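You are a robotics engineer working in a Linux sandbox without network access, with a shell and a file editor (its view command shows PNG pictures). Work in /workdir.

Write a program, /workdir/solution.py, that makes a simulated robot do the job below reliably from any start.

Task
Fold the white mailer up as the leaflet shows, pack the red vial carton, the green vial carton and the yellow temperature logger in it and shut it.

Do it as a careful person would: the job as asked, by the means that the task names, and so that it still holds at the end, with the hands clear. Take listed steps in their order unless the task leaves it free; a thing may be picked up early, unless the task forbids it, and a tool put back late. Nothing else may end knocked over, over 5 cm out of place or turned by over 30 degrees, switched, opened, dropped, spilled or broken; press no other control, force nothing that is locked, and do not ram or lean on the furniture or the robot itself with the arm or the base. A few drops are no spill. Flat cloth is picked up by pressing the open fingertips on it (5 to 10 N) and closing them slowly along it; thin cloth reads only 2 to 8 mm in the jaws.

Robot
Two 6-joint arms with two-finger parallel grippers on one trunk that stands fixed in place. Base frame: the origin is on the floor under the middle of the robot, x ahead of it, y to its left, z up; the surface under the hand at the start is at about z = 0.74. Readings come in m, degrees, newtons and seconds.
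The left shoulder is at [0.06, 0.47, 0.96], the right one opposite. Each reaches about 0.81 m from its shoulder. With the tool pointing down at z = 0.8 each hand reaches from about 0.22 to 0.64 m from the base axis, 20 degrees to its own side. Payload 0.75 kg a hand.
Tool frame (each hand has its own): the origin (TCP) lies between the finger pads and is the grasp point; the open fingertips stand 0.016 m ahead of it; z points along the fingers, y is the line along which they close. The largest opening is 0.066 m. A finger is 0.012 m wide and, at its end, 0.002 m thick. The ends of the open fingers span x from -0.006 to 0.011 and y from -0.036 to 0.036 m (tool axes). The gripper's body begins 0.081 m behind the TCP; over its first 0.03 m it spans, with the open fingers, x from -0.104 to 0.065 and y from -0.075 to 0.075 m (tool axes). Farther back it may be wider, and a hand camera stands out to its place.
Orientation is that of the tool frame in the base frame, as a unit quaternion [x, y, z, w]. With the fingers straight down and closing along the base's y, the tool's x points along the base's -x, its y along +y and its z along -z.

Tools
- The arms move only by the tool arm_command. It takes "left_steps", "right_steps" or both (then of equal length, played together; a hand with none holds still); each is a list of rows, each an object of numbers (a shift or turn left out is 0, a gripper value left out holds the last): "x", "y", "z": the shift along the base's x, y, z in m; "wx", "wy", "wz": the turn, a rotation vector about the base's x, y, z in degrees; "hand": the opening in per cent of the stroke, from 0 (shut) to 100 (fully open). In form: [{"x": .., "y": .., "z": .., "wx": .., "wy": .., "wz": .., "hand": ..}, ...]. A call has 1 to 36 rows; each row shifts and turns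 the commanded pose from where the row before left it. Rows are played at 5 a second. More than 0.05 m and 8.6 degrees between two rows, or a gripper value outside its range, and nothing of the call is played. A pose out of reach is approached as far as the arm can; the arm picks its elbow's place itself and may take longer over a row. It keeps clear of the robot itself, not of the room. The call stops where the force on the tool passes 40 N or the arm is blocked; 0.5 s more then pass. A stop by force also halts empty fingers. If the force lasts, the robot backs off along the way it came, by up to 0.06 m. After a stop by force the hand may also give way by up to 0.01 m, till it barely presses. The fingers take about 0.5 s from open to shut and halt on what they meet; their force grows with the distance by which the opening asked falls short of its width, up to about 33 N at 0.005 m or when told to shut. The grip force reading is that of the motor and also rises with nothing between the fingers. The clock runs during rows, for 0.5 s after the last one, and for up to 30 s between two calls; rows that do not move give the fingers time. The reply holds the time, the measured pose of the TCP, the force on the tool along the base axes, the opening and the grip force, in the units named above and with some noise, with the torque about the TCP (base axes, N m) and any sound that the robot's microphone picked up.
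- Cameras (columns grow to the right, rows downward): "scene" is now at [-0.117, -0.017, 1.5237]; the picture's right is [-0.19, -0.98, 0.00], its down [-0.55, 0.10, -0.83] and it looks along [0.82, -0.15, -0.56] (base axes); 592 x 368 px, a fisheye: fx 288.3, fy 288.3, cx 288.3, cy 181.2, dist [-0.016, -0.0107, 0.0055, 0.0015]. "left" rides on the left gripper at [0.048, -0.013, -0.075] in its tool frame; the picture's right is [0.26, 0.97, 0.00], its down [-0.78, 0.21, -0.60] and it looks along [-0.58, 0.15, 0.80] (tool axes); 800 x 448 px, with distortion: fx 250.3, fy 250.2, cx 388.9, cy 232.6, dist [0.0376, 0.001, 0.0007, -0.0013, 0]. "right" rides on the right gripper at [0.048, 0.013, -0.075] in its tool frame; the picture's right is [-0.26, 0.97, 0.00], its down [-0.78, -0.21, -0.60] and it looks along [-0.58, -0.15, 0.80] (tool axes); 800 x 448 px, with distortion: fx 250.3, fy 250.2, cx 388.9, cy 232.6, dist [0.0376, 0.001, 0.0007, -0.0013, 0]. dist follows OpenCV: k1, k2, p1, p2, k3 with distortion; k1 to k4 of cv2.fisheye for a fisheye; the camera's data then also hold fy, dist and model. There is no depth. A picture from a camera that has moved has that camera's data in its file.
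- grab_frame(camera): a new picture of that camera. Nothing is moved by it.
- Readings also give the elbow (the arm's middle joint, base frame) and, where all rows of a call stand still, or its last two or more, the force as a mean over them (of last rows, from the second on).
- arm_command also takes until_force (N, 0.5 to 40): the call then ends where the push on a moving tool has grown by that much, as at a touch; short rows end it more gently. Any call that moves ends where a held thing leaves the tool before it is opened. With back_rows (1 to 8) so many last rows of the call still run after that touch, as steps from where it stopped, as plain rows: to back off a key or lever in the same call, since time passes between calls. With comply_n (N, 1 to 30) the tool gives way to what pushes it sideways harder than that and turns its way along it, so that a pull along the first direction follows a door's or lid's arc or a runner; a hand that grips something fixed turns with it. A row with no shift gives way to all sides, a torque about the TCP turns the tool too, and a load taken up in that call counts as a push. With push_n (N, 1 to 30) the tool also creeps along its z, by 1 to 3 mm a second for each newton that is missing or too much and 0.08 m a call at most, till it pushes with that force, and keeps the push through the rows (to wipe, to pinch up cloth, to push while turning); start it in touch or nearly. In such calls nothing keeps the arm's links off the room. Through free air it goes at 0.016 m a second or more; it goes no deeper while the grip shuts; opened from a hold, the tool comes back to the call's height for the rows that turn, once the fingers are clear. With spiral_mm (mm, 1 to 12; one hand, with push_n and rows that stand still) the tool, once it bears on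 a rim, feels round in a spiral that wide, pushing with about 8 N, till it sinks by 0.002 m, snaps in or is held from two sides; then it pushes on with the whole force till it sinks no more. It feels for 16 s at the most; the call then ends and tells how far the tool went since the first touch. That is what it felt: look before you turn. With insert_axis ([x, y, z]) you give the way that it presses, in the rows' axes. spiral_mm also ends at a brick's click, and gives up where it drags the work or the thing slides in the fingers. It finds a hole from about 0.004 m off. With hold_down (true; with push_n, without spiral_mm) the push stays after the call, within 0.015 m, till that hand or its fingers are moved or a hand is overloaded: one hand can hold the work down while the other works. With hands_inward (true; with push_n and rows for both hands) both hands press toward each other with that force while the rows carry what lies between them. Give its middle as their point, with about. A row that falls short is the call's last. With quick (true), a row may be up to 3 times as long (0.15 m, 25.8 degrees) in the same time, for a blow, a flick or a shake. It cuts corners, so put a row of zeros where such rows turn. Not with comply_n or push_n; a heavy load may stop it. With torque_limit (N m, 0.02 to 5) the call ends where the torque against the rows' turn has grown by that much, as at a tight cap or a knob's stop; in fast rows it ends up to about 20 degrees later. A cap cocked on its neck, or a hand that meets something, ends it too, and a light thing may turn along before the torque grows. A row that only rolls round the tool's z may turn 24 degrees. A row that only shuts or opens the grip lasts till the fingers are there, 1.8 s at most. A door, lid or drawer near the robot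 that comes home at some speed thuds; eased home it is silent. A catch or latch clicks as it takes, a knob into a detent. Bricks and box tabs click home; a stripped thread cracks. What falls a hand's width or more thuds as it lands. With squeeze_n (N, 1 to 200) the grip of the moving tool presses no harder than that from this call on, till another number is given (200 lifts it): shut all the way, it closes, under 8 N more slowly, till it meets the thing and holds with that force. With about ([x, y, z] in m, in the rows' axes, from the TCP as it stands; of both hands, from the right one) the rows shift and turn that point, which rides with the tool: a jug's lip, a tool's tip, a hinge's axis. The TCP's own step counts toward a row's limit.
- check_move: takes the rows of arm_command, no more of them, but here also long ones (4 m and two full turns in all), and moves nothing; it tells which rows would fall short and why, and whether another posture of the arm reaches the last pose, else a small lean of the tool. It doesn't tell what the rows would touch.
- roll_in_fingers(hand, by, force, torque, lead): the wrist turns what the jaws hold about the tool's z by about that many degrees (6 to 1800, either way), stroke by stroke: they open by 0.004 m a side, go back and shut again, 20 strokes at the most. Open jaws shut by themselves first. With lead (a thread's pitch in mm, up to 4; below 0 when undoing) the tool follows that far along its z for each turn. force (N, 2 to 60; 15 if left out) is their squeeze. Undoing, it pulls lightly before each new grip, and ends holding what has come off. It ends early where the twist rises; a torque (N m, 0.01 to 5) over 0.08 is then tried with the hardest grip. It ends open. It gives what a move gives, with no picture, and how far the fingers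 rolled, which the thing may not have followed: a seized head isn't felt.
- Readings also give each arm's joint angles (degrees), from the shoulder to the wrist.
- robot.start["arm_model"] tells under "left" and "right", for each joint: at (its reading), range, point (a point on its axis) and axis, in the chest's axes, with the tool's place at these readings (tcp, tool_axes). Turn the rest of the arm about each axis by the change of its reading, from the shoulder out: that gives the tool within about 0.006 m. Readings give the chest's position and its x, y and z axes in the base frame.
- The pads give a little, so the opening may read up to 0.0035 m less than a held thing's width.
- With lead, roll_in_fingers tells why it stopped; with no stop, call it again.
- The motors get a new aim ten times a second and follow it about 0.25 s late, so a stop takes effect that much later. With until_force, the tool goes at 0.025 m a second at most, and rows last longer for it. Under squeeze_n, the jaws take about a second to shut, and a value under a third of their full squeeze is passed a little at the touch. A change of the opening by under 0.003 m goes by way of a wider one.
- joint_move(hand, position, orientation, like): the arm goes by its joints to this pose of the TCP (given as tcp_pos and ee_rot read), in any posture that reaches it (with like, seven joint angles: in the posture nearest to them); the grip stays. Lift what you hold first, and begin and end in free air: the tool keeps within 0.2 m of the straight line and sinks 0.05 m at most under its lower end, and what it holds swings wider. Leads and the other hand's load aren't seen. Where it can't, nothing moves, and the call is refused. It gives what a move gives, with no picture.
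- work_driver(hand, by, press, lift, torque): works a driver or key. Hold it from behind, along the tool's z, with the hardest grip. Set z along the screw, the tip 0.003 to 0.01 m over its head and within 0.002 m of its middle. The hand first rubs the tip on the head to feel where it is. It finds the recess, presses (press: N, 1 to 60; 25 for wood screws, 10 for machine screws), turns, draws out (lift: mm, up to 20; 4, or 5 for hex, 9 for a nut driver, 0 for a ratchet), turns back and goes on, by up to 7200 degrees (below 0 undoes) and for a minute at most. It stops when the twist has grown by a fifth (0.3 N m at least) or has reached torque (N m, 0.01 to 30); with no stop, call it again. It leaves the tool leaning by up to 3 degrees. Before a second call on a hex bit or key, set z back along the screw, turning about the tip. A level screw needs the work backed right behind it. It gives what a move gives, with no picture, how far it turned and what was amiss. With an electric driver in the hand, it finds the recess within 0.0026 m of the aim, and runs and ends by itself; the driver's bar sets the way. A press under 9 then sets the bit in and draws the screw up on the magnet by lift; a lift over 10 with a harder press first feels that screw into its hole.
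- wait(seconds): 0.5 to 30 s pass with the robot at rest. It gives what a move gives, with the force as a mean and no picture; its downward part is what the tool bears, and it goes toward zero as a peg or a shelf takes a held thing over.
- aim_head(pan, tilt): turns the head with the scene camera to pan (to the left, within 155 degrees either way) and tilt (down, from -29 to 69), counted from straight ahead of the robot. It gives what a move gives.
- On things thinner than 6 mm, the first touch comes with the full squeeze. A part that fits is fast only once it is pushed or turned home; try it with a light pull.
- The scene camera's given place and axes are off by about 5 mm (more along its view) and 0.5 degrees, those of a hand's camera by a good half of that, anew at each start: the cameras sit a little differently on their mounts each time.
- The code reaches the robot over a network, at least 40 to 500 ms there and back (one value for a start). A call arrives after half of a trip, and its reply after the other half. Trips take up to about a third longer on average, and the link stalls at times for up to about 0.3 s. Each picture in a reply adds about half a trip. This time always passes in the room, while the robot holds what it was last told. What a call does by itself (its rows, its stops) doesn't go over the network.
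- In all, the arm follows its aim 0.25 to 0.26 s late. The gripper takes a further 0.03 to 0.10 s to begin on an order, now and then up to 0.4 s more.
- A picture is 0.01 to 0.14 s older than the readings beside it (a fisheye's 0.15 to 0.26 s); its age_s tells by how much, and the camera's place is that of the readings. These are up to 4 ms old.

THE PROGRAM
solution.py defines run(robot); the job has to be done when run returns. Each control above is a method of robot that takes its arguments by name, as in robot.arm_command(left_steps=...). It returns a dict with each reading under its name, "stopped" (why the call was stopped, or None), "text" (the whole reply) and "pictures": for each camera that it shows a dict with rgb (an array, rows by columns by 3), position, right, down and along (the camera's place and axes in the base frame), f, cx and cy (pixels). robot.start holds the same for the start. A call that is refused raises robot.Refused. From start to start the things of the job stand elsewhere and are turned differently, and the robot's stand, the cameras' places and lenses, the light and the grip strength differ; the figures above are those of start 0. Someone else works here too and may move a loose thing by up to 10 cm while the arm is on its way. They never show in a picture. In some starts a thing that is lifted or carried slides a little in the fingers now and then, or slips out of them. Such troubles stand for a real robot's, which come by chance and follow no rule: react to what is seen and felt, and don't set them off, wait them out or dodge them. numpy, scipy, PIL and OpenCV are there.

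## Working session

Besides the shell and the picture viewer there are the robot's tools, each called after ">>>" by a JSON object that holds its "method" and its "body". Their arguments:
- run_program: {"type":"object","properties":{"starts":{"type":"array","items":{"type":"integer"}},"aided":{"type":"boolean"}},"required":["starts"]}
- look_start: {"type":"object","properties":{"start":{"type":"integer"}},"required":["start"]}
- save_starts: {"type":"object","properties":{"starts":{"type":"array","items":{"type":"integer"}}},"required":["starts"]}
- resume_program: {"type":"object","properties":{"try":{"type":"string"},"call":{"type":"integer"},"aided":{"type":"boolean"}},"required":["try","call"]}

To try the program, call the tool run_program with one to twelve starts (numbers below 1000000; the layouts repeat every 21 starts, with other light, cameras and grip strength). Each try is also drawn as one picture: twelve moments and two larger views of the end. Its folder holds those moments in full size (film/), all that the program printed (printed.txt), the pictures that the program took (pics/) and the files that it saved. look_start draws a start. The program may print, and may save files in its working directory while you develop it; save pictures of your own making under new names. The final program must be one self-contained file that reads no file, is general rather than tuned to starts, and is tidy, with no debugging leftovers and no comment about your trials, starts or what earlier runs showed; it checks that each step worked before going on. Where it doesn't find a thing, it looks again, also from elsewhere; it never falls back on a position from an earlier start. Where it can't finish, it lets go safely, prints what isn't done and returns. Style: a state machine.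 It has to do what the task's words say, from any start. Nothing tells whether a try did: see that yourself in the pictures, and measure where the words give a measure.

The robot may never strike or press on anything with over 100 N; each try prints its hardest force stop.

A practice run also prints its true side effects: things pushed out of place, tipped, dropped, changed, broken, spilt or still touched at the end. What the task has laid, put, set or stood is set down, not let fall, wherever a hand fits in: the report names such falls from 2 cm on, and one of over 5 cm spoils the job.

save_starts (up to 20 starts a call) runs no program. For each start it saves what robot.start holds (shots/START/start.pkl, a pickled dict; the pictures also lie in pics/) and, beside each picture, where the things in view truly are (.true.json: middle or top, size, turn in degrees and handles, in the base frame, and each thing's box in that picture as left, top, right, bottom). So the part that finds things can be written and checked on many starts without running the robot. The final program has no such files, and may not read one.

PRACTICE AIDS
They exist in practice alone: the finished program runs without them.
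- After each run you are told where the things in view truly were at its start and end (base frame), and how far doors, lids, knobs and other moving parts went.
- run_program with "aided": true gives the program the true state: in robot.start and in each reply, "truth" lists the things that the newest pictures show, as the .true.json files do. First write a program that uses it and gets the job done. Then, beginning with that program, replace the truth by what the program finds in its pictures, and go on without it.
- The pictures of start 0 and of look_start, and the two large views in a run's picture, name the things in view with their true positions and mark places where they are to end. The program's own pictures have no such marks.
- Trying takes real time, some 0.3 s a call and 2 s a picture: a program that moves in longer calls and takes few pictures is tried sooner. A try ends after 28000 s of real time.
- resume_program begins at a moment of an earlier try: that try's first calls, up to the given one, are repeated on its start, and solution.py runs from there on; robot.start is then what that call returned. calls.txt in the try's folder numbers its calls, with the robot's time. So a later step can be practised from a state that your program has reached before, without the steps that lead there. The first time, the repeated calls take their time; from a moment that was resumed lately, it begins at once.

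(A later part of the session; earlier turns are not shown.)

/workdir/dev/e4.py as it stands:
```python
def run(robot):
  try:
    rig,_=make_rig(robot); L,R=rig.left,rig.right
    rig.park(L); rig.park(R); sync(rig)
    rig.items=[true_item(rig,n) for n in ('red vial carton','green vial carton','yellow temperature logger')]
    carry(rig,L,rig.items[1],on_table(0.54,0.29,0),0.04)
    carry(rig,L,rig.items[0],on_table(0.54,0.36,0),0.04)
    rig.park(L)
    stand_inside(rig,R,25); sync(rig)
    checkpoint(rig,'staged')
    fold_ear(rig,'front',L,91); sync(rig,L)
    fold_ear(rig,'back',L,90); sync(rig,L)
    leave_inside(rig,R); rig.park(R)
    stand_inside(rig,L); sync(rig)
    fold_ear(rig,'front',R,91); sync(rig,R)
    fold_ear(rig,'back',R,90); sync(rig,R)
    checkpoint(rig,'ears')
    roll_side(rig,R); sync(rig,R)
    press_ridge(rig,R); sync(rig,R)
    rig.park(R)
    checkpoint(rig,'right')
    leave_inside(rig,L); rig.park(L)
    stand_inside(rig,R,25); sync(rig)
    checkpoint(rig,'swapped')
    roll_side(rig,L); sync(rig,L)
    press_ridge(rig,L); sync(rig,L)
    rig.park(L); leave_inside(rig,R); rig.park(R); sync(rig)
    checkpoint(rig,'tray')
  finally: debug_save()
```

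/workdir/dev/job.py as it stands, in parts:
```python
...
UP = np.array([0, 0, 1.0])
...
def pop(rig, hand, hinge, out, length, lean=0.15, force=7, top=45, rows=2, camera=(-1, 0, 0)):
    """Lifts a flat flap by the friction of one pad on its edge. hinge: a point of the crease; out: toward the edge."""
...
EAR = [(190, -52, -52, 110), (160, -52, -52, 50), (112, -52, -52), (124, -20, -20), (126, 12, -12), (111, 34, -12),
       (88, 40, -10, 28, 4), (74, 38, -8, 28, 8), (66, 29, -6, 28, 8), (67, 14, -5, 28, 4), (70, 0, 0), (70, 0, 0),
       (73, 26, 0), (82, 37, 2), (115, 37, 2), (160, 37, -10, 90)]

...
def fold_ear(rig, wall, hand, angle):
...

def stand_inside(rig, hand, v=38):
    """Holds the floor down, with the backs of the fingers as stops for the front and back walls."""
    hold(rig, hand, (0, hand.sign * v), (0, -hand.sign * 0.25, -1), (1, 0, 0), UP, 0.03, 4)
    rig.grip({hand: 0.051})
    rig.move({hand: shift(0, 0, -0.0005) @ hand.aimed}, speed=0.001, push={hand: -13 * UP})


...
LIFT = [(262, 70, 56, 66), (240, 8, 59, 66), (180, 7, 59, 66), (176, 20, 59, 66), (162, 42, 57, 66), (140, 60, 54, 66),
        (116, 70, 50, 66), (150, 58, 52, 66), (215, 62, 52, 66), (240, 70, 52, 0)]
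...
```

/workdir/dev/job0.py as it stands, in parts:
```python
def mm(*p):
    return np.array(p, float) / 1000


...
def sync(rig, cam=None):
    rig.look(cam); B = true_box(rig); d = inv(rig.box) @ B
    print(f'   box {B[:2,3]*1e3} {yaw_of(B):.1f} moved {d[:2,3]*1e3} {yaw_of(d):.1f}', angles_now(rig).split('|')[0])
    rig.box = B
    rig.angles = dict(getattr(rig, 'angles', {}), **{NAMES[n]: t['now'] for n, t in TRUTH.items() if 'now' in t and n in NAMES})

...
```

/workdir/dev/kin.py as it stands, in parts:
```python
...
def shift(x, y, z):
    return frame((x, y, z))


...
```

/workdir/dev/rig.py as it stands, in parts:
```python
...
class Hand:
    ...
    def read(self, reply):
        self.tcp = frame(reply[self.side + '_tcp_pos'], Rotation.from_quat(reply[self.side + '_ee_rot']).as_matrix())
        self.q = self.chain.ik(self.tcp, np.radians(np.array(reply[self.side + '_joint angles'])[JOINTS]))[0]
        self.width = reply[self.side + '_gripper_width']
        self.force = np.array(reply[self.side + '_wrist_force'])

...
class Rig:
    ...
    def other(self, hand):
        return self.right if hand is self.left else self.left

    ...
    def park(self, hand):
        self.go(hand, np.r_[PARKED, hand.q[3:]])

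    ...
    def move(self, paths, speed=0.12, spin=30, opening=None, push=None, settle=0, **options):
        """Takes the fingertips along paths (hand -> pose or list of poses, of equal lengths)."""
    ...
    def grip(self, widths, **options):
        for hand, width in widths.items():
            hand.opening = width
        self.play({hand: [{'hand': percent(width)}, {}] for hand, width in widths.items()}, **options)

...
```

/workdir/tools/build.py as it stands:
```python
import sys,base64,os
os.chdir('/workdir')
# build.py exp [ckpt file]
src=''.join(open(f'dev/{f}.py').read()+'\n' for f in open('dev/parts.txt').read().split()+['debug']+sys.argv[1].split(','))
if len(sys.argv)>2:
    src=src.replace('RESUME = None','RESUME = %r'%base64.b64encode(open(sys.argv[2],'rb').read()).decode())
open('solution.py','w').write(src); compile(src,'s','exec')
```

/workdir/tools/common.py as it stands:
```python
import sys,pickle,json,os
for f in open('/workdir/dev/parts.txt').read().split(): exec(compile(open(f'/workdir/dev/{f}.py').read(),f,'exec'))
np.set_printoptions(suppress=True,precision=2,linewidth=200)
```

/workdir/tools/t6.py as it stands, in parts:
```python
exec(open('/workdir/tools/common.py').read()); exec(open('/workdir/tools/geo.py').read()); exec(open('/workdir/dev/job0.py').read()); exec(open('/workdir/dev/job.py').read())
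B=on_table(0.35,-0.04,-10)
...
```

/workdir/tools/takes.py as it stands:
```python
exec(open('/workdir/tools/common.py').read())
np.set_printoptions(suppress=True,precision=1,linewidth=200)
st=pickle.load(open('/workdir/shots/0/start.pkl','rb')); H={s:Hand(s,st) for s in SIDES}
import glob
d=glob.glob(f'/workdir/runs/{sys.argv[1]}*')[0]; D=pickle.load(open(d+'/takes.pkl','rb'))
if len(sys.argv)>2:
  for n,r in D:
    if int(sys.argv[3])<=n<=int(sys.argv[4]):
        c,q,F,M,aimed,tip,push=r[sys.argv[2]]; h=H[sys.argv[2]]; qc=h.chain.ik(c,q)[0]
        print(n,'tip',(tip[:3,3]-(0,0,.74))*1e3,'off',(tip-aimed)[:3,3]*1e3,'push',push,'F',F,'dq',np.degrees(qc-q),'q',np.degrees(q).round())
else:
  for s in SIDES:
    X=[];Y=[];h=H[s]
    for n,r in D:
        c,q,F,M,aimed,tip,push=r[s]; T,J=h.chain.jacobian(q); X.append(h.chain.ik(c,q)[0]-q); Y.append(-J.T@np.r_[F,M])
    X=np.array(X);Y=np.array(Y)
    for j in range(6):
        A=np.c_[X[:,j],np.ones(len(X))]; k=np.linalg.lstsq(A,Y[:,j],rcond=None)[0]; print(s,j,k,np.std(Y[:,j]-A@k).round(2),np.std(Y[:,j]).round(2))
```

>>> {"method": "resume_program", "body": {"try": "053_start0", "call": 205, "aided": true}}

```text
start 0: the program crashed; ended at 514 s after 189 calls; force stops 1, the hardest at 40 N; side effects: mailer is still touched; picture: runs/065_start0/film.png
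truly, at the start (base frame, m): white mailer middle [0.323, -0.028, 0.741], turned -106.0 degrees; red vial carton middle [0.319, 0.277, 0.756], turned -115.0 degrees; white mailer inside top [0.327, -0.029, 0.743], turned -106.0 degrees; green vial carton middle [0.436, 0.258, 0.756], turned -93.0 degrees; yellow temperature logger middle [0.35, -0.436, 0.749], turned -130.0 degrees; white mailer left wall top middle [0.367, 0.126, 0.741], turned to 0.0 degrees (shut 90.0, open 0.0); white mailer left outer wall middle [0.358, 0.092, 0.741], turned to -0.0 degrees (shut 90.0, open 0.0); white mailer left front ear middle [0.274, 0.105, 0.741], turned to -0.0 degrees (shut 90.0, open 0.0); white mailer left inner wall middle [0.377, 0.159, 0.741], turned to 0.0 degrees (shut 90.0, open 0.0); white mailer right back ear middle [0.372, -0.16, 0.741], turned to 0.0 degrees (shut 90.0, open 0.0); white mailer right outer wall middle [0.288, -0.148, 0.741], turned to -0.0 degrees (shut 90.0, open 0.0); white mailer right wall top middle [0.278, -0.181, 0.741], turned to 0.0 degrees (shut 90.0, open 0.0); white mailer left back ear middle [0.435, 0.058, 0.741], turned to 0.0 degrees (shut 90.0, open 0.0); white mailer right inner wall middle [0.269, -0.214, 0.741], turned to 0.0 degrees (shut 90.0, open 0.0); white mailer back wall middle [0.405, -0.051, 0.741], turned to -0.0 degrees (shut 90.0, open 0.0); white mailer front wall middle [0.241, -0.004, 0.741], turned to 0.0 degrees (shut 90.0, open 0.0)
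truly, at the end (base frame, m): white mailer middle [0.386, -0.043, 0.741], turned -89.0 degrees; red vial carton middle [0.532, 0.365, 0.756], turned -179.0 degrees; white mailer inside top [0.39, -0.043, 0.743], turned -89.0 degrees; green vial carton middle [0.531, 0.296, 0.756], turned -179.0 degrees; yellow temperature logger middle [0.35, -0.436, 0.749], turned -130.0 degrees; white mailer left inner wall middle [0.383, 0.151, 0.744], turned to 4.9 degrees (shut 90.0, open 0.0); white mailer front wall middle [0.332, -0.044, 0.773], turned to 90.4 degrees (shut 90.0, open 0.0); white mailer back wall middle [0.442, -0.042, 0.773], turned to 87.1 degrees (shut 90.0, open 0.0); white mailer right front ear middle [0.358, -0.133, 0.771], turned to 90.2 degrees (shut 90.0, open 0.0); white mailer right back ear middle [0.419, -0.132, 0.773], turned to 90.2 degrees (shut 90.0, open 0.0); white mailer left outer wall middle [0.384, 0.082, 0.742], turned to 0.0 degrees (shut 90.0, open 0.0); white mailer right outer wall middle [0.388, -0.157, 0.766], turned to 49.7 degrees (shut 90.0, open 0.0); white mailer right inner wall middle [0.388, -0.149, 0.809], turned to 71.4 degrees (shut 90.0, open 0.0); white mailer left front ear middle [0.354, 0.047, 0.771], turned to 87.3 degrees (shut 90.0, open 0.0); white mailer left back ear middle [0.416, 0.048, 0.773], turned to 88.9 degrees (shut 90.0, open 0.0); white mailer lid middle [0.483, -0.041, 0.839], turned to -45.7 degrees (shut 90.0, open 0.0)
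truly, parts that move: white mailer left wall top turns from 90 (shut) to 0 (open) degrees: 0 at the start, 0 to 0.6 on the way, 0.3 at the end; white mailer left outer wall turns from 90 (shut) to 0 (open) degrees: -0 at the start, -0 to 0.8 on the way, 0 at the end; white mailer left front ear turns from 90 (shut) to 0 (open) degrees: -0 at the start, -38 to 172 on the way, 87.3 at the end; white mailer left inner wall turns from 90 (shut) to 0 (open) degrees: 0 at the start, -0.2 to 4.9 on the way, 4.9 at the end; white mailer right back ear turns from 90 (shut) to 0 (open) degrees: 0 at the start, -37.8 to 172 on the way, 90.2 at the end; white mailer right outer wall turns from 90 (shut) to 0 (open) degrees: -0 at the start, -0 to 90.4 on the way, 49.7 at the end; white mailer right wall top turns from 90 (shut) to 0 (open) degrees: 0 at the start, -10.8 to 65.3 on the way, 34.9 at the end; white mailer left back ear turns from 90 (shut) to 0 (open) degrees: 0 at the start, -37.8 to 172 on the way, 88.9 at the end
5 2.9] 0.1 Rinner=-36 Rwall top=-1 Router=29 lid=-46 
[322] under off 0,-0,-3 F -8,-4,5  | box 382 -35 0 0 t0
[324] lifted off -0,-3,-4 F 0,-3,-8 Rinner=-28 Rwall top=2 Router=73 | box 382 -35 0 0 t0
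   box [381.7 -35.8] -0.2 moved [ 0.2 -0.6] 0.0 Router=33 
[328] up off -0,-3,-4 F -6,-7,0 Rinner=-17 Rwall top=7 Router=90 | box 382 -36 0 0 t0
[331] shut 0.0084 off 3,-1,-0 F 8,8,-1 Rinner=116 Rwall top=63 | box 383 -35 0 0 t0
[337] slid 0.0089 off 0,-0,-4 F 4,5,-6 Rinner=115 Rwall top=65 | box 383 -35 0 0 t0
[342] shut 0.0088 off 2,0,-2 F 9,11,-4 Rinner=119 Rwall top=60 | box 384 -34 0 1 t0
[348] slid 0.0088 off 0,-0,-4 F 7,11,-7 Rinner=117 Rwall top=62 | box 384 -34 0 1 t0
[353] shut 0.0087 off 1,0,-2 F 8,9,-4 Rinner=120 Rwall top=59 | box 384 -34 0 1 t0
[359] slid 0.0086 off -0,-0,-3 F 5,7,-8 Rinner=118 Rwall top=62 | box 384 -34 0 1 t0
   box [384.2 -33.9] 0.8 moved [2.5 1.9] 1.0 Rinner=72 Rwall top=36 Rfront ear=89 Router=52 
[369] ridge off -2,-1,-3 F 3,3,31 Rinner=86 Rwall top=34 | box 384 -34 0 1 t0
   box [384.4 -34. ] 0.7 moved [ 0.1 -0.1] -0.1 Rinner=72 
CHECKPOINT right 373 t 487.0
   box [384.3 -35.9] 0.8 moved [-0.  -1.9] 0.1 front=90 
CHECKPOINT swapped 386 t 502.8
<394> stopped in row 5 (right hand): the force on the tool passed its limit at 40 N (the readings are from after the stop); the commanded pose is now the measured one
Traceback (most recent call last):
  File "solution.py", line 1326, in run
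    roll_side(rig,L); sync(rig,L)
    ~~~~~~~~~^^^^^^^
  File "solution.py", line 1155, in roll_side
    pop(rig, hand, mm(0, s * 163.1, 0.6), (0, s, 0), 0.061, force=8, top=60, rows=3)
    ~~~^^^^^^^^^^^^^^^^^^^^^^^^^^^^^^^^^^^^^^^^^^^^^^^^^^^^^^^^^^^^^^^^^^^^^^^^^^^^^
  File "solution.py", line 1021, in pop
    rig.follow(hand, steps + [(end, load(top) / 2), (end, (0, 0, 0))])
    ~~~~~~~~~~^^^^^^^^^^^^^^^^^^^^^^^^^^^^^^^^^^^^^^^^^^^^^^^^^^^^^^^^
  File "solution.py", line 692, in follow
    self.play({hand: rows})
    ~~~~~~~~~^^^^^^^^^^^^^^
  File "solution.py", line 645, in play
    raise Trouble(f'the arm was stopped ({why})')
<run_path>.Trouble: the arm was stopped (stopped in row 5 (right hand): the force on the tool passed its limit at 40 N (the readings are from after the stop); the commanded pose is now the measured one)
```

```bash
cd /workdir && head -32 runs/065_start0/printed.txt | cut -c1-200; python3 tools/takes.py 065 right 384 394 | cut -c1-170;  python3 tools/takes.py 065 left 390 394 | cut -c1-170
```

```text
   box [389. -40.] -1.8 moved [-0.2  0. ] 0.2 Lwing=8 lid=-45 Rback ear=-38 Lback ear=-38 back=84 
[214] grasped 0.0311 off -2,-1,-3 F 7,-4,0 Lfront ear=-38 front=95 | box 389 -40 1 -2 t0
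[219] down 0.0311 off -1,-1,-2 F 5,-2,-3  | box 389 -40 1 -2 t0
[227] grasped 0.0308 off -1,1,-3 F -2,0,3  | box 389 -40 1 -2 t0
[232] down 0.0308 off -2,-2,-2 F -4,0,-4  | box 389 -40 1 -2 t0
   box [387.2 -40.3] -2.4 moved [-1.7 -0.3] -0.6 front=92 Rfront ear=-38 
CHECKPOINT staged 243 t 315.4
[248] half off -2,1,-3 F -6,6,6 Lfront ear=49 | box 389 -43 0 -3 t0
[250] flat off 0,-5,4 F 10,-14,-5 Lfront ear=172 front=88 | box 384 -39 0 -3 t0
[252] off off 0,0,-3 F 6,-4,-8 front=92 Lfront ear=91 | box 384 -39 0 -3 t0
   box [384.2 -38.8] -2.9 moved [-3.1  1.3] -0.5  
[258] half off -0,2,-7 F 8,-3,-9 Lback ear=59 back=88 | box 384 -39 0 -3 t0
[260] flat off -1,-4,3 F -9,1,9 Lback ear=172 Lwing=17 lid=-48 | box 382 -39 0 -1 t0
[262] off off -2,1,-5 F 8,-5,-9 Lwing=9 Lback ear=90 | box 382 -39 0 -1 t0
   box [381.7 -38.9] -0.7 moved [-2.5 -0.2] 2.2  
   box [381.9 -37.7] -0.9 moved [0.2 1.2] -0.2 Lback ear=89 lid=-46 
[283] half off -0,-0,-2 F -7,-5,6 Rfront ear=71 | box 382 -38 0 -1 t0
[285] flat off 0,6,3 F 9,12,-4 Rfront ear=172 front=89 | box 381 -40 0 0 t0
[287] off off 1,0,-2 F 7,4,-9 front=92 Rfront ear=91 | box 382 -40 0 1 t0
   box [381.5 -39.9] 0.6 moved [-0.3 -2.2] 1.5  
[293] half off 2,-2,-4 F 11,2,-9 Rback ear=68 | box 382 -39 0 1 t0
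[295] flat off 2,0,0 F -7,-3,5 Rback ear=172 Lfront ear=88 Rwing=18 lid=-49 | box 383 -37 1 2 t0
[297] off off 0,-0,-3 F 8,4,-8 Rwing=5 Rback ear=91 | box 380 -38 0 0 t0
   box [380.  -38.2] -0.4 moved [-1.5  1.7] -0.9  
CHECKPOINT ears 298 t 397.4
[308] top off -1,-3,-2 F -8,-10,3 Rinner=-68 Rwall top=-11 Router=65 | box 381 -36 0 0 t0
[315] top off -1,-2,-3 F -9,-9,2 Rinner=-71 Rwall top=-9 | box 381 -35 0 0 t0
   box [381.5 -35.3] -0.2 moved [1.5 2.9] 0.1 Rinner=-36 Rwall top=-1 Router=29 lid=-46 
[322] under off 0,-0,-3 F -8,-4,5  | box 382 -35 0 0 t0
[324] lifted off -0,-3,-4 F 0,-3,-8 Rinner=-28 Rwall top=2 Router=73 | box 382 -35 0 0 t0
   box [381.7 -35.8] -0.2 moved [ 0.2 -0.6] 0.0 Router=33 
[328] up off -0,-3,-4 F -6,-7,0 Rinner=-17 Rwall top=7 Router=90 | box 382 -36 0 0 t0
384 tip [384.4 -60.    3.8] off [-0.2 -1.  -1.2] push [ 0.  0. -4.] F [-5.4 -7.7  1.4] dq [ 0.2 -0.6 -0.4 -0.2 -0.1  0.2] q [ 48.  42.  87.  15.  40. 128.]
385 tip [384.5 -60.5   1.8] off [-0.2 -1.5 -2.7] push [  0.   0. -13.] F [ 1.5  1.  16.6] dq [ 0.1 -0.9 -0.2  0.2 -0.2 -0.1] q [ 48.  42.  86.  14.  40. 128.]
387 tip [384.5 -60.4   1.8] off [-0.1 -1.4 -2.7] push [  0.   0. -13.] F [ 1.3  0.3 18.8] dq [ 0.2  1.4  0.3 -0.8  0.3 -0.1] q [ 48.  42.  86.  15.  40. 128.]
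388 tip [384.5 -60.4   1.8] off [-0.1 -1.4 -2.7] push [  0.   0. -13.] F [ 0.3 -0.2 18.2] dq [ 0.2  1.4  0.3 -0.8  0.3 -0.1] q [ 48.  42.  86.  15.  40. 128.]
389 tip [384.5 -60.4   1.8] off [-0.1 -1.4 -2.7] push [  0.   0. -13.] F [ 1.5  1.3 18.9] dq [ 0.2  1.4  0.3 -0.8  0.3 -0.1] q [ 48.  42.  86.  15.  40. 128.]
390 tip [384.5 -60.4   1.8] off [-0.1 -1.4 -2.7] push [  0.   0. -13.] F [ 1.3  0.1 18.6] dq [ 0.2  1.4  0.3 -0.8  0.3 -0.1] q [ 48.  42.  86.  15.  40. 128.]
391 tip [384.5 -60.4   1.8] off [-0.1 -1.4 -2.7] push [  0.   0. -13.] F [ 0.6  0.9 18.9] dq [ 0.2  1.4  0.3 -0.8  0.3 -0.1] q [ 48.  42.  86.  15.  40. 128.]
392 tip [384.5 -60.4   1.8] off [-0.1 -1.4 -2.7] push [  0.   0. -13.] F [ 0.  -0.6 19.1] dq [ 0.2  1.4  0.3 -0.8  0.3 -0.1] q [ 48.  42.  86.  15.  40. 128.]
393 tip [384.6 -60.7   1.7] off [-0.  -1.7 -2.8] push [  0.   0. -13.] F [ 0.1 -1.6 20.8] dq [ 0.2  1.4  0.3 -0.9  0.3 -0. ] q [ 48.  42.  86.  15.  40. 128.]
394 tip [385.9 -65.1   2.1] off [ 1.3 -6.  -2.4] push [  0.   0. -13.] F [ 0.3 -0.9  0. ] dq [ 0.5  1.5  0.3 -0.3 -0.4  0.3] q [ 48.  42.  87.  14.  41. 128.]
390 tip [381.2 161.3   4.6] off [-0.3 -0.3 -0.9] push [0. 0. 0.] F [-7.8  7.2  6.1] dq [ 0.  -2.  -0.2 -0.2  1.   0.1] q [ 40.  34. 102.   9.  40.  33.]
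391 tip [381.5 161.1   4.5] off [-0.1 -0.5 -1. ] push [0. 0. 0.] F [ 7.9 -6.3 -2.1] dq [ 0.2 -0.1 -0.8  0.   0.1 -0.2] q [ 40.  34. 103.   9.  40.  33.]
392 tip [381.6 161.1   4.6] off [-0.  -0.5 -0.9] push [0. 0. 0.] F [ 2.6 -1.8 -5.6] dq [ 0.2 -1.9 -0.1 -0.5 -0.1  0.4] q [ 40.  34. 103.   9.  40.  33.]
393 tip [379.1 149.9   5.2] off [-2.6 -3.7 -0.3] push [ 0.1 -8.   0. ] F [-6.7 19.8  6.3] dq [-0.8 -2.7  0.8 -1.6 -0.3 -0.9] q [ 41.  35. 101.  10.  41.  34.]
394 tip [379.8 140.8  29.7] off [ -2.5  28.8 -23.7] push [0. 0. 0.] F [ 3.9 -3.4  0.6] dq [ 0.1  0.9  2.7  4.1 -7.7 -3.9] q [42. 33. 97.  8. 48. 38.]
```

```bash
cd /workdir
python3 - <<'EOF'
p='/workdir/dev/job.py'; s=open(p).read()
s=s.replace("(88, 40, -10, 28, 4), (74, 38, -8, 28, 8), (66, 29, -6, 28, 8), (67, 14, -5, 28, 4)","(88, 40, -10, 28, 3), (74, 38, -8, 28, 6), (67, 29, -6, 28, 6), (68, 14, -5, 28, 2)")
s=s.replace("(73, 26, 0), (82, 37, 2), (115, 37, 2), (160, 37, -10, 90)]","(73, 26, 0), (80, 40, 2, 36), (82, 43, 3, 36), (100, 40, 0, 36), (160, 37, -10, 90)]")
s=s.replace('''def stand_inside(rig, hand, v=38):''','''def press(rig, hand, force):
    rig.move({hand: shift(0, 0, -0.0002) @ hand.aimed}, speed=0.0005, push={hand: -force * UP})


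def stand_inside(rig, hand, v=38, width=0.051):''')
s=s.replace('''    rig.grip({hand: 0.051})
    rig.move({hand: shift(0, 0, -0.0005) @ hand.aimed}, speed=0.001, push={hand: -13 * UP})''','''    rig.grip({hand: width})
    press(rig, hand, 13)''')
s=s.replace('''    pop(rig, hand, mm(0, s * 163.1, 0.6), (0, s, 0), 0.061, force=8, top=60, rows=3)
''','''    press(rig, rig.other(hand), 9)
    pop(rig, hand, mm(0, s * 163.1, 0.6), (0, s, 0), 0.062, force=7, top=40, rows=2)
    press(rig, rig.other(hand), 13)
''')
open(p,'w').write(s)
p='/workdir/dev/e4.py'; s=open(p).read()
a=s.index("    rig.park(L); rig.park(R); sync(rig)"); b=s.index("    fold_ear(rig,'front',L")
s=s[:a]+s[b:]
s=s.replace("stand_inside(rig,L)","stand_inside(rig,L,38,0.04)").replace("stand_inside(rig,R,25)","stand_inside(rig,R,25,0.04)")
open(p,'w').write(s)
EOF
python3 tools/build.py job0,job,e4 runs/065_start0/ck_staged.pkl
```

```text
(no output)
```

>>> {"method": "resume_program", "body": {"try": "065_start0", "call": 243, "aided": true}}

```text
start 0: the program ran to its end; ended at 611 s after 230 calls; force stops 0; side effects: none; picture: runs/066_start0/film.png
truly, at the start (base frame, m): white mailer middle [0.323, -0.028, 0.741], turned -106.0 degrees; red vial carton middle [0.319, 0.277, 0.756], turned -115.0 degrees; white mailer inside top [0.327, -0.029, 0.743], turned -106.0 degrees; green vial carton middle [0.436, 0.258, 0.756], turned -93.0 degrees; yellow temperature logger middle [0.35, -0.436, 0.749], turned -130.0 degrees; white mailer left wall top middle [0.367, 0.126, 0.741], turned to 0.0 degrees (shut 90.0, open 0.0); white mailer left outer wall middle [0.358, 0.092, 0.741], turned to -0.0 degrees (shut 90.0, open 0.0); white mailer left front ear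 middle [0.274, 0.105, 0.741], turned to -0.0 degrees (shut 90.0, open 0.0); white mailer left inner wall middle [0.377, 0.159, 0.741], turned to 0.0 degrees (shut 90.0, open 0.0); white mailer right back ear middle [0.372, -0.16, 0.741], turned to 0.0 degrees (shut 90.0, open 0.0); white mailer right outer wall middle [0.288, -0.148, 0.741], turned to -0.0 degrees (shut 90.0, open 0.0); white mailer right wall top middle [0.278, -0.181, 0.741], turned to 0.0 degrees (shut 90.0, open 0.0); white mailer left back ear middle [0.435, 0.058, 0.741], turned to 0.0 degrees (shut 90.0, open 0.0); white mailer right inner wall middle [0.269, -0.214, 0.741], turned to 0.0 degrees (shut 90.0, open 0.0); white mailer back wall middle [0.405, -0.051, 0.741], turned to -0.0 degrees (shut 90.0, open 0.0); white mailer front wall middle [0.241, -0.004, 0.741], turned to 0.0 degrees (shut 90.0, open 0.0)
truly, at the end (base frame, m): white mailer middle [0.387, -0.036, 0.741], turned -90.0 degrees; red vial carton middle [0.532, 0.365, 0.756], turned -179.0 degrees; white mailer inside top [0.391, -0.036, 0.743], turned -90.0 degrees; green vial carton middle [0.531, 0.296, 0.756], turned -179.0 degrees; yellow temperature logger middle [0.35, -0.436, 0.749], turned -130.0 degrees; white mailer right lid wing middle [0.479, -0.141, 0.842], turned to 0.9 degrees (shut 90.0, open 0.0); white mailer right wall top middle [0.387, -0.172, 0.792], turned to 37.8 degrees (shut 90.0, open 0.0); white mailer right inner wall middle [0.387, -0.143, 0.808], turned to 69.8 degrees (shut 90.0, open 0.0); white mailer tuck flap middle [0.536, -0.036, 0.897], turned to -0.9 degrees (shut 90.0, open 0.0); white mailer left lid wing middle [0.476, 0.069, 0.844], turned to 8.5 degrees (shut 90.0, open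 0.0); white mailer right back ear middle [0.417, -0.127, 0.772], turned to 88.7 degrees (shut 90.0, open 0.0); white mailer right outer wall middle [0.387, -0.151, 0.765], turned to 48.5 degrees (shut 90.0, open 0.0); white mailer lid middle [0.478, -0.036, 0.841], turned to -45.0 degrees (shut 90.0, open 0.0); white mailer left inner wall middle [0.386, 0.158, 0.742], turned to 0.0 degrees (shut 90.0, open 0.0); spare grid tray middle [0.548, 0.68, 0.914], turned -90.0 degrees; leaflet middle [0.715, -0.106, 0.873], turned -88.0 degrees
truly, parts that move: white mailer left wall top turns from 90 (shut) to 0 (open) degrees: 0 at the start, -0.4 to 14.3 on the way, -0.1 at the end; white mailer left outer wall turns from 90 (shut) to 0 (open) degrees: -0 at the start, -0 to 0.8 on the way, 0 at the end; white mailer left front ear turns from 90 (shut) to 0 (open) degrees: -0 at the start, -38 to 172 on the way, 90.7 at the end; white mailer left inner wall turns from 90 (shut) to 0 (open) degrees: 0 at the start, -0.5 to 14.4 on the way, 0 at the end; white mailer right back ear turns from 90 (shut) to 0 (open) degrees: 0 at the start, -37.8 to 172 on the way, 88.7 at the end; white mailer right outer wall turns from 90 (shut) to 0 (open) degrees: -0 at the start, -0.1 to 90.4 on the way, 48.5 at the end; white mailer right wall top turns from 90 (shut) to 0 (open) degrees: 0 at the start, -0.2 to 69.3 on the way, 37.8 at the end; white mailer left back ear turns from 90 (shut) to 0 (open) degrees: 0 at the start, -37.8 to 172 on the way, 90.5 at the end
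 ears 298 t 396.8
[309] top off 0,-15,-10 F -6,-17,3 Rinner=20 Rwall top=13 | box 383 -31 0 -1 t0
[317] top off -2,-3,-5 F -7,-8,1 Rinner=32 | box 383 -31 0 -1 t0
   box [383.  -31.8] -0.8 moved [3.  6.1] -0.4 Rinner=12 Rwall top=1 lid=-45 
[326] under off -0,-0,-2 F -6,-4,5 Rinner=15 Rwall top=2 Router=4 | box 383 -32 0 -1 t0
[328] lifted off 1,-2,-3 F -0,-3,-6 Rinner=13 Router=73 | box 383 -32 0 -1 t0
   box [383.2 -31.8] -0.7 moved [ 0.2 -0. ] 0.0  
[332] up off 0,-2,-3 F -8,-7,4 Router=89 | box 383 -32 0 -1 t0
[335] shut 0.0083 off 3,-1,-2 F 8,8,-2 Rinner=113 Rwall top=67 front=91 back=88 | box 384 -31 0 0 t0
[341] slid 0.0089 off 0,-0,-4 F 4,8,-8 Rinner=111 Rwall top=69 | box 384 -32 0 0 t0
[346] shut 0.0084 off 3,-1,-1 F 9,9,-3 Rinner=116 Rwall top=64 | box 385 -31 0 0 t0
[352] slid 0.009 off -0,-0,-4 F 4,7,-5 Rinner=113 Rwall top=67 | box 385 -31 0 0 t0
[357] shut 0.0086 off 2,-1,-3 F 6,7,-5 Rinner=117 Rwall top=63 | box 385 -30 0 0 t0
[363] slid 0.0086 off -0,-0,-3 F 4,7,-7 Rinner=115 Rwall top=65 | box 385 -31 0 0 t0
   box [385.  -30.8] -0.0 moved [1.9 1. ] 0.7 Rinner=70 Rwall top=38 Rfront ear=89 Router=52 
[373] ridge off -0,-2,-2 F -5,-3,26 Rinner=83 Rback ear=86 Router=48 | box 385 -31 0 0 t0
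   box [385.  -30.9] -0.0 moved [ 0. -0.] -0.0 Rinner=70 Rback ear=89 
CHECKPOINT right 377 t 495.2
   box [385.2 -31.7] 0.4 moved [ 0.1 -0.9] 0.4  
CHECKPOINT swapped 391 t 512.5
[401] top off -2,10,-11 F -6,11,1 Linner=14 Lwall top=14 | box 387 -37 0 0 t0
[408] top off -3,1,-6 F -7,6,-0 Linner=-0 Lwall top=-0 | box 387 -37 0 0 t0
   box [386.8 -37.4] 0.2 moved [ 1.5 -5.7] -0.2  
[417] under off -0,0,-2 F -6,4,6  | box 387 -37 0 0 t0
[419] lifted off -1,1,-6 F 0,-0,-7  | box 387 -37 0 0 t0
   box [386.8 -37.1] 0.1 moved [0.1 0.3] -0.1  
[423] up off -0,-0,-2 F -7,7,4  | box 387 -37 0 0 t0
[426] shut 0.0018 off 5,-5,8 F 10,-13,4  | box 387 -37 0 0 t0
[432] slid 0.0025 off 1,-0,-3 F -3,6,-5 Lfront ear=90 back=86 | box 387 -37 0 0 t0
[437] shut 0.0023 off 4,-8,9 F 11,-14,2 Lback ear=91 | box 387 -37 0 0 t0
[443] slid 0.0026 off -0,-0,-4 F -1,0,-4 Lfront ear=92 | box 387 -37 0 0 t0
[448] shut 0.0023 off 4,-7,9 F 10,-13,4 Lfront ear=90 | box 387 -37 0 0 t0
[454] slid 0.0026 off -0,-0,-4 F 1,-1,-4 front=92 back=90 | box 387 -37 0 0 t0
   box [386.8 -36.9] 0.1 moved [-0.   0.3] 0.1  
[463] ridge off -10,16,-38 F -1,0,3  | box 387 -37 0 0 t0
   box [386.8 -36.9] 0.1 moved [0. 0.] 0.0  
   box [387.  -36.2] 0.0 moved [0.2 0.7] -0.1  
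CHECKPOINT tray 473 t 611.2
```

```bash
cd /workdir && head -18 runs/066_start0/printed.txt | cut -c1-200; for r in 059 060 061 062; do echo == $r; cut -c1-200 runs/${r}_start0/printed.txt; done; tail -30 runs/062_start0/solution.py
```

```text
[248] half off -2,1,-3 F -6,6,6 Lfront ear=48 front=92 back=84 Rfront ear=-38 Rback ear=-38 Lback ear=-38 lid=-45 | box 389 -43 0 -3 t0
[250] flat off 2,-3,1 F 10,-12,-3 Lfront ear=172 front=88 | box 386 -40 0 -3 t0
[252] off off 0,1,-3 F 7,-5,-8 front=92 Lfront ear=91 | box 386 -40 0 -3 t0
   box [386.  -40.2] -2.8 moved [-1.2  0. ] -0.3  
[258] half off -1,2,-7 F 10,-3,-8 Lback ear=60 back=89 Lwing=8 | box 386 -40 0 -3 t0
[260] flat off -2,-3,1 F -11,6,9 Lback ear=172 Lwing=13 | box 384 -40 0 -1 t0
[262] off off -2,1,-5 F 9,-5,-8 Lwing=9 Lback ear=91 | box 383 -39 0 0 t0
   box [382.7 -39.1] -0.1 moved [-3.3  0.9] 2.6  
   box [382.1 -38.7] -0.3 moved [-0.6  0.5] -0.1 lid=-47 
[283] half off -1,-0,-2 F -6,-5,6 Rfront ear=70 Lback ear=89 | box 382 -38 0 0 t0
[285] flat off 2,4,2 F 10,11,-7 Rfront ear=172 front=90 | box 382 -39 0 1 t0
[287] off off 1,0,-2 F 7,4,-9 front=92 back=87 Rfront ear=91 | box 382 -39 0 1 t0
   box [382.1 -39. ] 0.9 moved [-0.  -0.3] 1.2  
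[293] half off 2,-2,-4 F 11,0,-9 Rback ear=68 back=90 | box 382 -39 0 1 t0
[295] flat off 1,-2,-1 F -7,-4,5 Rback ear=172 Lfront ear=89 Rwing=14 | box 384 -36 1 2 t0
[297] off off -1,-0,-3 F 8,4,-8 Rwing=1 Rback ear=91 | box 380 -38 0 0 t0
   box [379.9 -37.8] -0.4 moved [-2.2  1.2] -1.3  
CHECKPOINT ears 298 t 396.8
== 059
<294> stopped in row 11 (right hand): the held thing left the tool; the commanded pose is now the measured one
[297] p1 0.0252 tip [  3.1 -86.2  16.3] off [ 3.1 -2.9 -0.1] F [ -7.8 -10.3   5.1] Rinner=67 Router=89 Rwall top=94 Lfront ear=90 Lback ear=59 back=88 front=91 lid=-46 | box 398 -37 0 -5 t0
[299] p1 0.0201 tip [  0.8 -87.8  16. ] off [0.8 0.2 1.1] F [ -7.4 -10.1   7.3] Rinner=83 Router=89 Rfront ear=89 Rwall top=84 Lfront ear=90 Lback ear=59 back=88 front=91 | box 398 -37 0 -5 t0
[301] back 0.0386 tip [ -0.4 -82.8  54.9] off [-0.4 -2.3 -5.2] F [ 8.1  6.1 -1.6] Rwall top=53 Rinner=42 Router=90 Rfront ear=90 Lfront ear=90 Lback ear=59 back=88 front=91 | box 398 -37 0 -5 t0
CHECKPOINT once 301 t 394.2
[303] (120, 32, 27) 0.042 tip [  1.1 -79.   44.2] off [ 1.1 -2.1 -0.5] F [-7.1 -9.5  4.2] Rwall top=65 Rinner=50 Router=90 Rfront ear=90 Lfront ear=90 Lback ear=59 back=88 front=91 | box 399 -37 0 -5 
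[305] (145, 42, 16) 0.0408 tip [ -0.  -79.8  27.7] off [-0.  -1.8 -0.9] F [-5.4 -5.8  3.8] Rinner=61 Router=87 Rwall top=77 Rfront ear=90 Lfront ear=90 Lback ear=59 back=88 front=91 | box 399 -37 0 -5
<306> stopped in row 4 (right hand): the held thing left the tool; the commanded pose is now the measured one
[309] (165, 50, 7) 0.0248 tip [  0.8 -86.   14.7] off [ 0.8 -2.7 -1.6] F [ -8.3 -10.8   5.8] Rinner=74 Router=89 Rfront ear=89 Rwall top=89 Lfront ear=90 Lback ear=59 back=88 front=91 | box 399 -37 0 
[311] (184, 57, 0) 0.0098 tip [  1.7 -92.1  13.8] off [ 1.7 -0.4  6.5] F [-14.3 -27.5  19.6] Router=90 Rinner=111 Rfront ear=90 Rwall top=69 Lfront ear=90 Lback ear=59 back=88 front=91 | box 399 -36 0
[313] open tip [ -0.7 -92.5   7.1] off [-0.7 -0.8 -0.3] F [-4.1 -4.4  3.7] Router=89 Rinner=96 Rfront ear=90 Rwall top=74 Lfront ear=90 Lback ear=59 back=88 front=91 | box 399 -36 0 -5 t0
== 060
[303] 165 tip [ -0.5 -84.9  15.4] off [-0.5 -1.6 -0.9] F [-6.6 -8.9  5.5] Rinner=75 Router=90 Rfront ear=90 Rwall top=88 Lfront ear=90 Lback ear=59 back=88 front=91 | box 399 -36 0 -5 t0
     tab v 67.4 z 3.6 [90.4 88.  74.7]
[307] 0.0225 tip [  0.  -85.5  13.5] off [ 0.  -1.   1.5] F [ 4.   0.2 18.4] Rinner=80 Router=90 Rwall top=84 Lfront ear=90 Lback ear=59 back=88 front=91 lid=-46 | box 399 -36 0 -5 t0
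     tab v 69.4 z 3.4 [90.4 84.2 80.4]
[309] 17.5 0.0192 tip [  0.3 -87.   13.1] off [ 0.3 -2.5  1.1] F [ 1.1 -3.3 16.1] Rinner=92 Router=90 Rfront ear=90 Rwall top=76 Lfront ear=90 Lback ear=59 back=88 front=91 | box 399 -36 0 -5 t0
     tab v 73.8 z 3.3 [90.4 76.5 92. ]
<310> stopped in row 2 (right hand): the held thing left the tool; the commanded pose is now the measured one
[313] 14 0.0145 tip [ -1.2 -89.2   7.1] off [-1.2 -4.7 -4.9] F [ 0.4 -3.9  6.4] Router=90 Rinner=109 Rfront ear=90 Rwall top=69 Lfront ear=90 Lback ear=59 back=88 front=91 | box 400 -35 0 -5 t0
     tab v 85.3 z 3.0 [ 89.9  69.3 109.3]
[315] 10.5 0.0118 tip [ -1.2 -90.2   5.9] off [-1.2 -5.7 -6.1] F [ -3.2 -10.3  10.3] Router=90 Rinner=108 Rfront ear=90 Rwall top=69 Lfront ear=90 Lback ear=59 back=88 front=91 | box 400 -35 0 -5 t0
     tab v 83.7 z 3.1 [ 90.4  68.7 108.5]
[317] 7 0.0113 tip [ -1.1 -90.3   5.9] off [-1.1 -5.8 -6.1] F [ 1.8 -3.4  9.6] Router=90 Rinner=111 Rfront ear=90 Rwall top=68 Lfront ear=90 Lback ear=59 back=88 front=91 | box 400 -35 0 -5 t0
     tab v 86.5 z 3.0 [ 90.5  68.5 111.2]
[319] open 0.0134 tip [ -0.9 -89.3   5. ] off [-0.9 -4.8 -7. ] F [ 2.9 -2.   6.4] Router=90 Rinner=107 Rfront ear=90 Rwall top=70 Lfront ear=90 Lback ear=59 back=88 front=91 | box 400 -35 0 -5 t0
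     tab v 83.4 z 3.1 [ 89.8  69.5 107.4]
[321] open 0.0165 tip [ -2.9 -87.7   4.8] off [-2.9 -3.2 -7.2] F [-0.9 -4.7  4.8] Router=90 Rinner=107 Rfront ear=90 Rwall top=70 Lfront ear=90 Lback ear=59 back=88 front=91 | box 400 -35 0 -5 t0
     tab v 83.3 z 3.1 [ 89.8  69.5 107.3]
[323] open tip [ -4.8 -86.4   4.7] off [-4.8 -1.9 -7.3] F [-3.5 -4.1  4.2] Rinner=107 Router=90 Rfront ear=90 Rwall top=70 Lfront ear=90 Lback ear=59 back=88 front=91 | box 400 -35 0 -5 t0
     tab v 83.3 z 3.1 [ 89.7  69.5 107.3]
== 061
   box [398.2 -36.6] -5.3 moved [1.  0.2] 0.6 Rwall top=53 Rinner=42 Router=90 Rfront ear=90 Lfront ear=90 Lback ear=59 back=88 front=91 
[304] 165 tip [ -1.3 -82.7  23.7] off [-1.3 -0.7 -1.2] F [-8.1 -9.9  3.4] Rinner=69 Router=88 Rwall top=82 Lfront ear=90 Lback ear=59 back=88 front=91 lid=-46 | box 399 -36 0 -5 t0
     tab v 55.4 z 11.0 [88.1 81.9 68.8]
CHECKPOINT near 304 t 397.2
[306] 0.0226 tip [ -0.6 -87.7  14.1] off [-0.6  4.4  6.7] F [-2.5  1.  24.6] Rinner=82 Router=90 Rwall top=83 Lfront ear=90 Lback ear=59 back=88 front=91 lid=-46 | box 399 -37 0 -5 t0
     tab v 70.2 z 3.4 [90.3 83.  82.3]
[308] 0.0218 tip [ -0.4 -88.   14.4] off [ 0.2 -0.3  0.3] F [6.  5.2 0.7] Rinner=86 Router=90 Rwall top=80 Lfront ear=90 Lback ear=59 back=88 front=91 lid=-46 | box 399 -37 0 -5 t0
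     tab v 71.2 z 3.4 [90.4 80.4 85.8]
[310] open tip [ -1.1 -86.4  14.5] off [-0.6  1.2  0.4] F [ 0.5  0.2 -2.8] Rinner=77 Router=88 Rwall top=79 Lfront ear=90 Lback ear=59 back=88 front=91 lid=-46 | box 399 -37 0 -5 t0
     tab v 60.4 z 8.6 [88.3 78.7 77. ]
== 062
[306] 0.0275 tip [  1.9 -86.2  16.9] off [ 1.9 -0.2  0.8] F [3.3 3.5 4.3] Rinner=73 Router=89 Rwall top=89 Lfront ear=90 Lback ear=59 back=88 front=91 lid=-46 | box 400 -36 0 -5 t0
     tab v 67.1 z 4.2 [88.9 89.1 73.3] 0.3
[309] 0.0083 tip [  2.5 -93.3  15.1] off [ 2.5 -1.3 -2.9] F [10.3 10.5 -5.7] Rinner=112 Router=90 Rfront ear=90 Rwall top=68 Lfront ear=90 Lback ear=59 back=88 front=91 | box 400 -36 0 -5 t0
     tab v 86.9 z 3.1 [ 90.3  68.4 111.6] 33.1
CHECKPOINT shut 309 t 401.2
[311] 0.009 tip [  2.5 -93.4  15.1] off [ 2.5 -1.4 -2.9] F [10.6 10.5 -3.9] Rinner=111 Router=90 Rfront ear=90 Rwall top=69 Lfront ear=90 Lback ear=59 back=88 front=91 | box 400 -36 0 -5 t0
     tab v 86.9 z 3.0 [ 90.3  68.7 111.3] 11.7
[313] 15 0.009 tip [  2.4 -93.2  14.7] off [ 2.4 -1.2 -0.3] F [ 2.8  0.3 13.1] Rinner=111 Router=90 Rfront ear=90 Rwall top=69 Lfront ear=90 Lback ear=59 back=88 front=91 | box 400 -36 0 -5 t0
     tab v 86.8 z 3.0 [ 90.3  69.1 110.9] 10.7
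<314> heard: click, click
[315] 12 0.0091 tip [  2.3 -93.2  13.2] off [ 2.3 -1.2  1.2] F [ 1.1  1.6 19.1] Rinner=101 Router=90 Rfront ear=90 Rwall top=80 Lfront ear=90 Lback ear=59 back=88 front=91 | box 400 -36 0 -5 t0
     tab v 86.8 z 1.8 [ 90.3  79.7 100.6] 11.6
[317] 9 0.0094 tip [  1.5 -93.6   5.4] off [ 1.5 -1.6 -3.6] F [ 0.4  0.2 16.3] Router=90 Rinner=100 Rfront ear=90 Rwall top=80 Lfront ear=90 Lback ear=59 back=88 front=91 | box 400 -36 0 -5 t0
     tab v 87.0 z 1.8 [ 90.3  79.9 100.5] 9.7
[319] 0.009 tip [  1.1 -93.6   4.6] off [-0.4 -0.  -0.8] F [-1.5 -0.9  9.4] Router=90 Rinner=100 Rfront ear=90 Rwall top=80 Lfront ear=90 Lback ear=59 back=88 front=91 | box 400 -36 0 -5 t0
     tab v 87.0 z 1.8 [ 90.3  79.9 100.5] 8.9
[321] open tip [  1.6 -94.9   2.7] off [ 0.1 -1.2 -2.8] F [-0.3  0.1  5.1] Router=90 Rinner=100 Rfront ear=90 Rwall top=80 Lfront ear=90 Lback ear=59 back=88 front=91 | box 400 -36 0 -5 t0
     tab v 85.7 z 1.9 [89.6 79.6 99.7] 0.0
    let_go(rig, helper, mm(-10, 0, 90))
FLIP = 0


def roll_key(box, s, angle, r, lean, outer=95.5):
    """The outer fingertip at the side wall, the inner one on the rolled part, r from its crease."""
    half, a, b = np.radians([angle / 2, angle, lean])
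    v = 93.2 - 6.8 * np.sin(half) - r * np.sin(a) + 2.5 * np.cos(a)
    z = 64.6 + 6.8 * np.cos(half) + r * np.cos(a) + 2.5 * np.sin(a)
    width = (outer - v) / np.cos(b)
    return side_key(box, s, outer, z - width * np.sin(b), lean, width)

def tab(rig,side='right'):
    o,t,i=[np.radians(TRUTH[f'{side} {n}']['now']) for n in ('outer wall','wall top','inner wall')]
    v=93.2+63.1*np.cos(o)+6.8*np.cos(o+t)+64*np.cos(o+t+i); z=1.5+63.1*np.sin(o)+6.8*np.sin(o+t)+64*np.sin(o+t+i)
    print('     tab v %.1f z %.1f'%(v,z),np.degrees([o,t,i]), rig.reply.get('right_grasp_force'))
def run(robot):
  try:
    rig,_=make_rig(robot); L,R=rig.left,rig.right
    K=lambda *k: side_key(rig.box,-1,*k)
    rig.stroke(R,[K(98,17,-4,24)]); report(rig,f'{R.width}',R,R); tab(rig)
    rig.stroke(R,[K(97.5,18,-4,12),K(92,18,-4,0)],speed=0.03); rig.grip({R:0}); report(rig,f'{R.width}',R,R); tab(rig)
    checkpoint(rig,'shut')
    rig.grip({R:0},squeeze_n=10); report(rig,f'{R.width}',R,R); tab(rig)
    for z,f in ((15,5),(12,8),(9,10)):
        rig.follow(R,[(K(92,z,-4,0)[0],-f*UP)]*2); report(rig,f'{z} {R.width}',R,R); tab(rig)
    rig.move({R:R.tip}); report(rig,f'{R.width}',R,R); tab(rig)
    rig.grip({R:0.04},squeeze_n=200); report(rig,'open',R,R); tab(rig)
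  finally: debug_save()
```

```bash
cd /workdir && sed -n '/^def run/,$p' runs/059_start0/solution.py; cut -c1-190 runs/058_start0/printed.txt;  grep -c . runs/066_start0/calls.txt; sed -n '333,334p' runs/066_start0/calls.txt | cut -c1-300
```

```text
def run(robot):
  try:
    rig,_=make_rig(robot); L,R=rig.left,rig.right
    K=[(30,12,42),(60,17,42),(90,23,38),(120,32,27),(145,42,16),(165,50,7),(184,57,0)]
    keys=[roll_key(rig.box,-1,*k) for k in K]
    rig.stroke(R,keys[:6],speed=0.04); report(rig,f'p1 {R.width}',R,R)
    rig.stroke(R,[roll_key(rig.box,-1,176,50,2)],speed=0.04); report(rig,f'p1 {R.width}',R,R)
    rig.stroke(R,keys[4:1:-1],speed=0.05); report(rig,f'back {R.width}',R,R)
    checkpoint(rig,'once')
    for k,key in zip(K[3:],keys[3:]):
        rig.stroke(R,[key],speed=0.025); report(rig,f'{k} {R.width}',R,R)
    rig.grip({R:0.03}); report(rig,'open',R,R)
  finally: debug_save()

[293] up tip [  0.4 -98.9  79.3] off [ 0.4 -1.9 -2.7] F [-8.9 -6.5  3.6] Rinner=26 Rwall top=4 Lfront ear=90 Router=86 Lback ear=59 Rfront ear=91 back=88 front=91 | box 398 -37 0 -6 t0
CHECKPOINT up 293 t 385.0
[295] (30, 12, 42) 0.0109 tip [  0.6 -92.4  77.9] off [ 0.6 -0.8 -1.3] F [-8.5 -7.7  4.2] Rwall top=8 Rinner=33 Lfront ear=90 Router=90 Lback ear=59 back=88 front=91 lid=-46 | box 398 -37 0 
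[297] (60, 17, 42) 0.0253 tip [  1.5 -88.1  72. ] off [ 1.5 -2.2 -0.5] F [ -8.2 -11.8   9.3] Rwall top=14 Rinner=46 Router=90 Lfront ear=90 Rfront ear=92 Lback ear=59 back=88 front=91 | box 
[299] (90, 23, 38) 0.0392 tip [  2.8 -82.8  60.8] off [ 2.8 -2.3  0.6] F [-6.5 -9.4  7.9] Rwall top=15 Rinner=70 Router=91 Lfront ear=90 Rfront ear=101 Lback ear=59 back=88 front=91 | box 39
[301] (120, 32, 27) 0.0418 tip [  2.1 -79.5  45.2] off [ 2.1 -2.6  0.5] F [-6.5 -9.4  5.7] Rwall top=15 Rinner=100 Router=91 Rfront ear=97 Lfront ear=90 Lback ear=59 back=88 front=91 | box 3
[303] (145, 42, 16) 0.036 tip [ -0.9 -80.5  26.1] off [-0.9 -2.5 -2.6] F [-4.  -4.1  4.5] Rinner=131 Router=90 Rwall top=10 Rfront ear=90 Lfront ear=90 Lback ear=59 back=88 front=91 | box 39
<304> stopped in row 4 (right hand): the held thing left the tool; the commanded pose is now the measured one
[307] (165, 50, 7) 0.0256 tip [  1.  -85.3  16.3] off [ 1. -2. -0.] F [-7.8 -9.2  7.4] Rinner=134 Router=90 Rfront ear=90 Rwall top=25 Lfront ear=90 Lback ear=59 back=88 front=91 | box 399 -
[309] (184, 57, 0) 0.0087 tip [  1.4 -93.   12.9] off [ 1.4 -1.3  5.6] F [-6.1 -8.1 14.4] Router=90 Rinner=122 Rfront ear=90 Rwall top=57 Lfront ear=90 Lback ear=59 back=88 front=91 | box 39
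[311] open tip [  0.6 -91.5   7.1] off [ 0.6  0.2 -0.2] F [-1.5 -2.7  4.7] Router=90 Rinner=121 Rfront ear=90 Rwall top=45 Lfront ear=90 Lback ear=59 back=88 front=91 | box 399 -36 0 -5 t0
473
333 444.1 s arm_command
334 445.1 s arm_command
```

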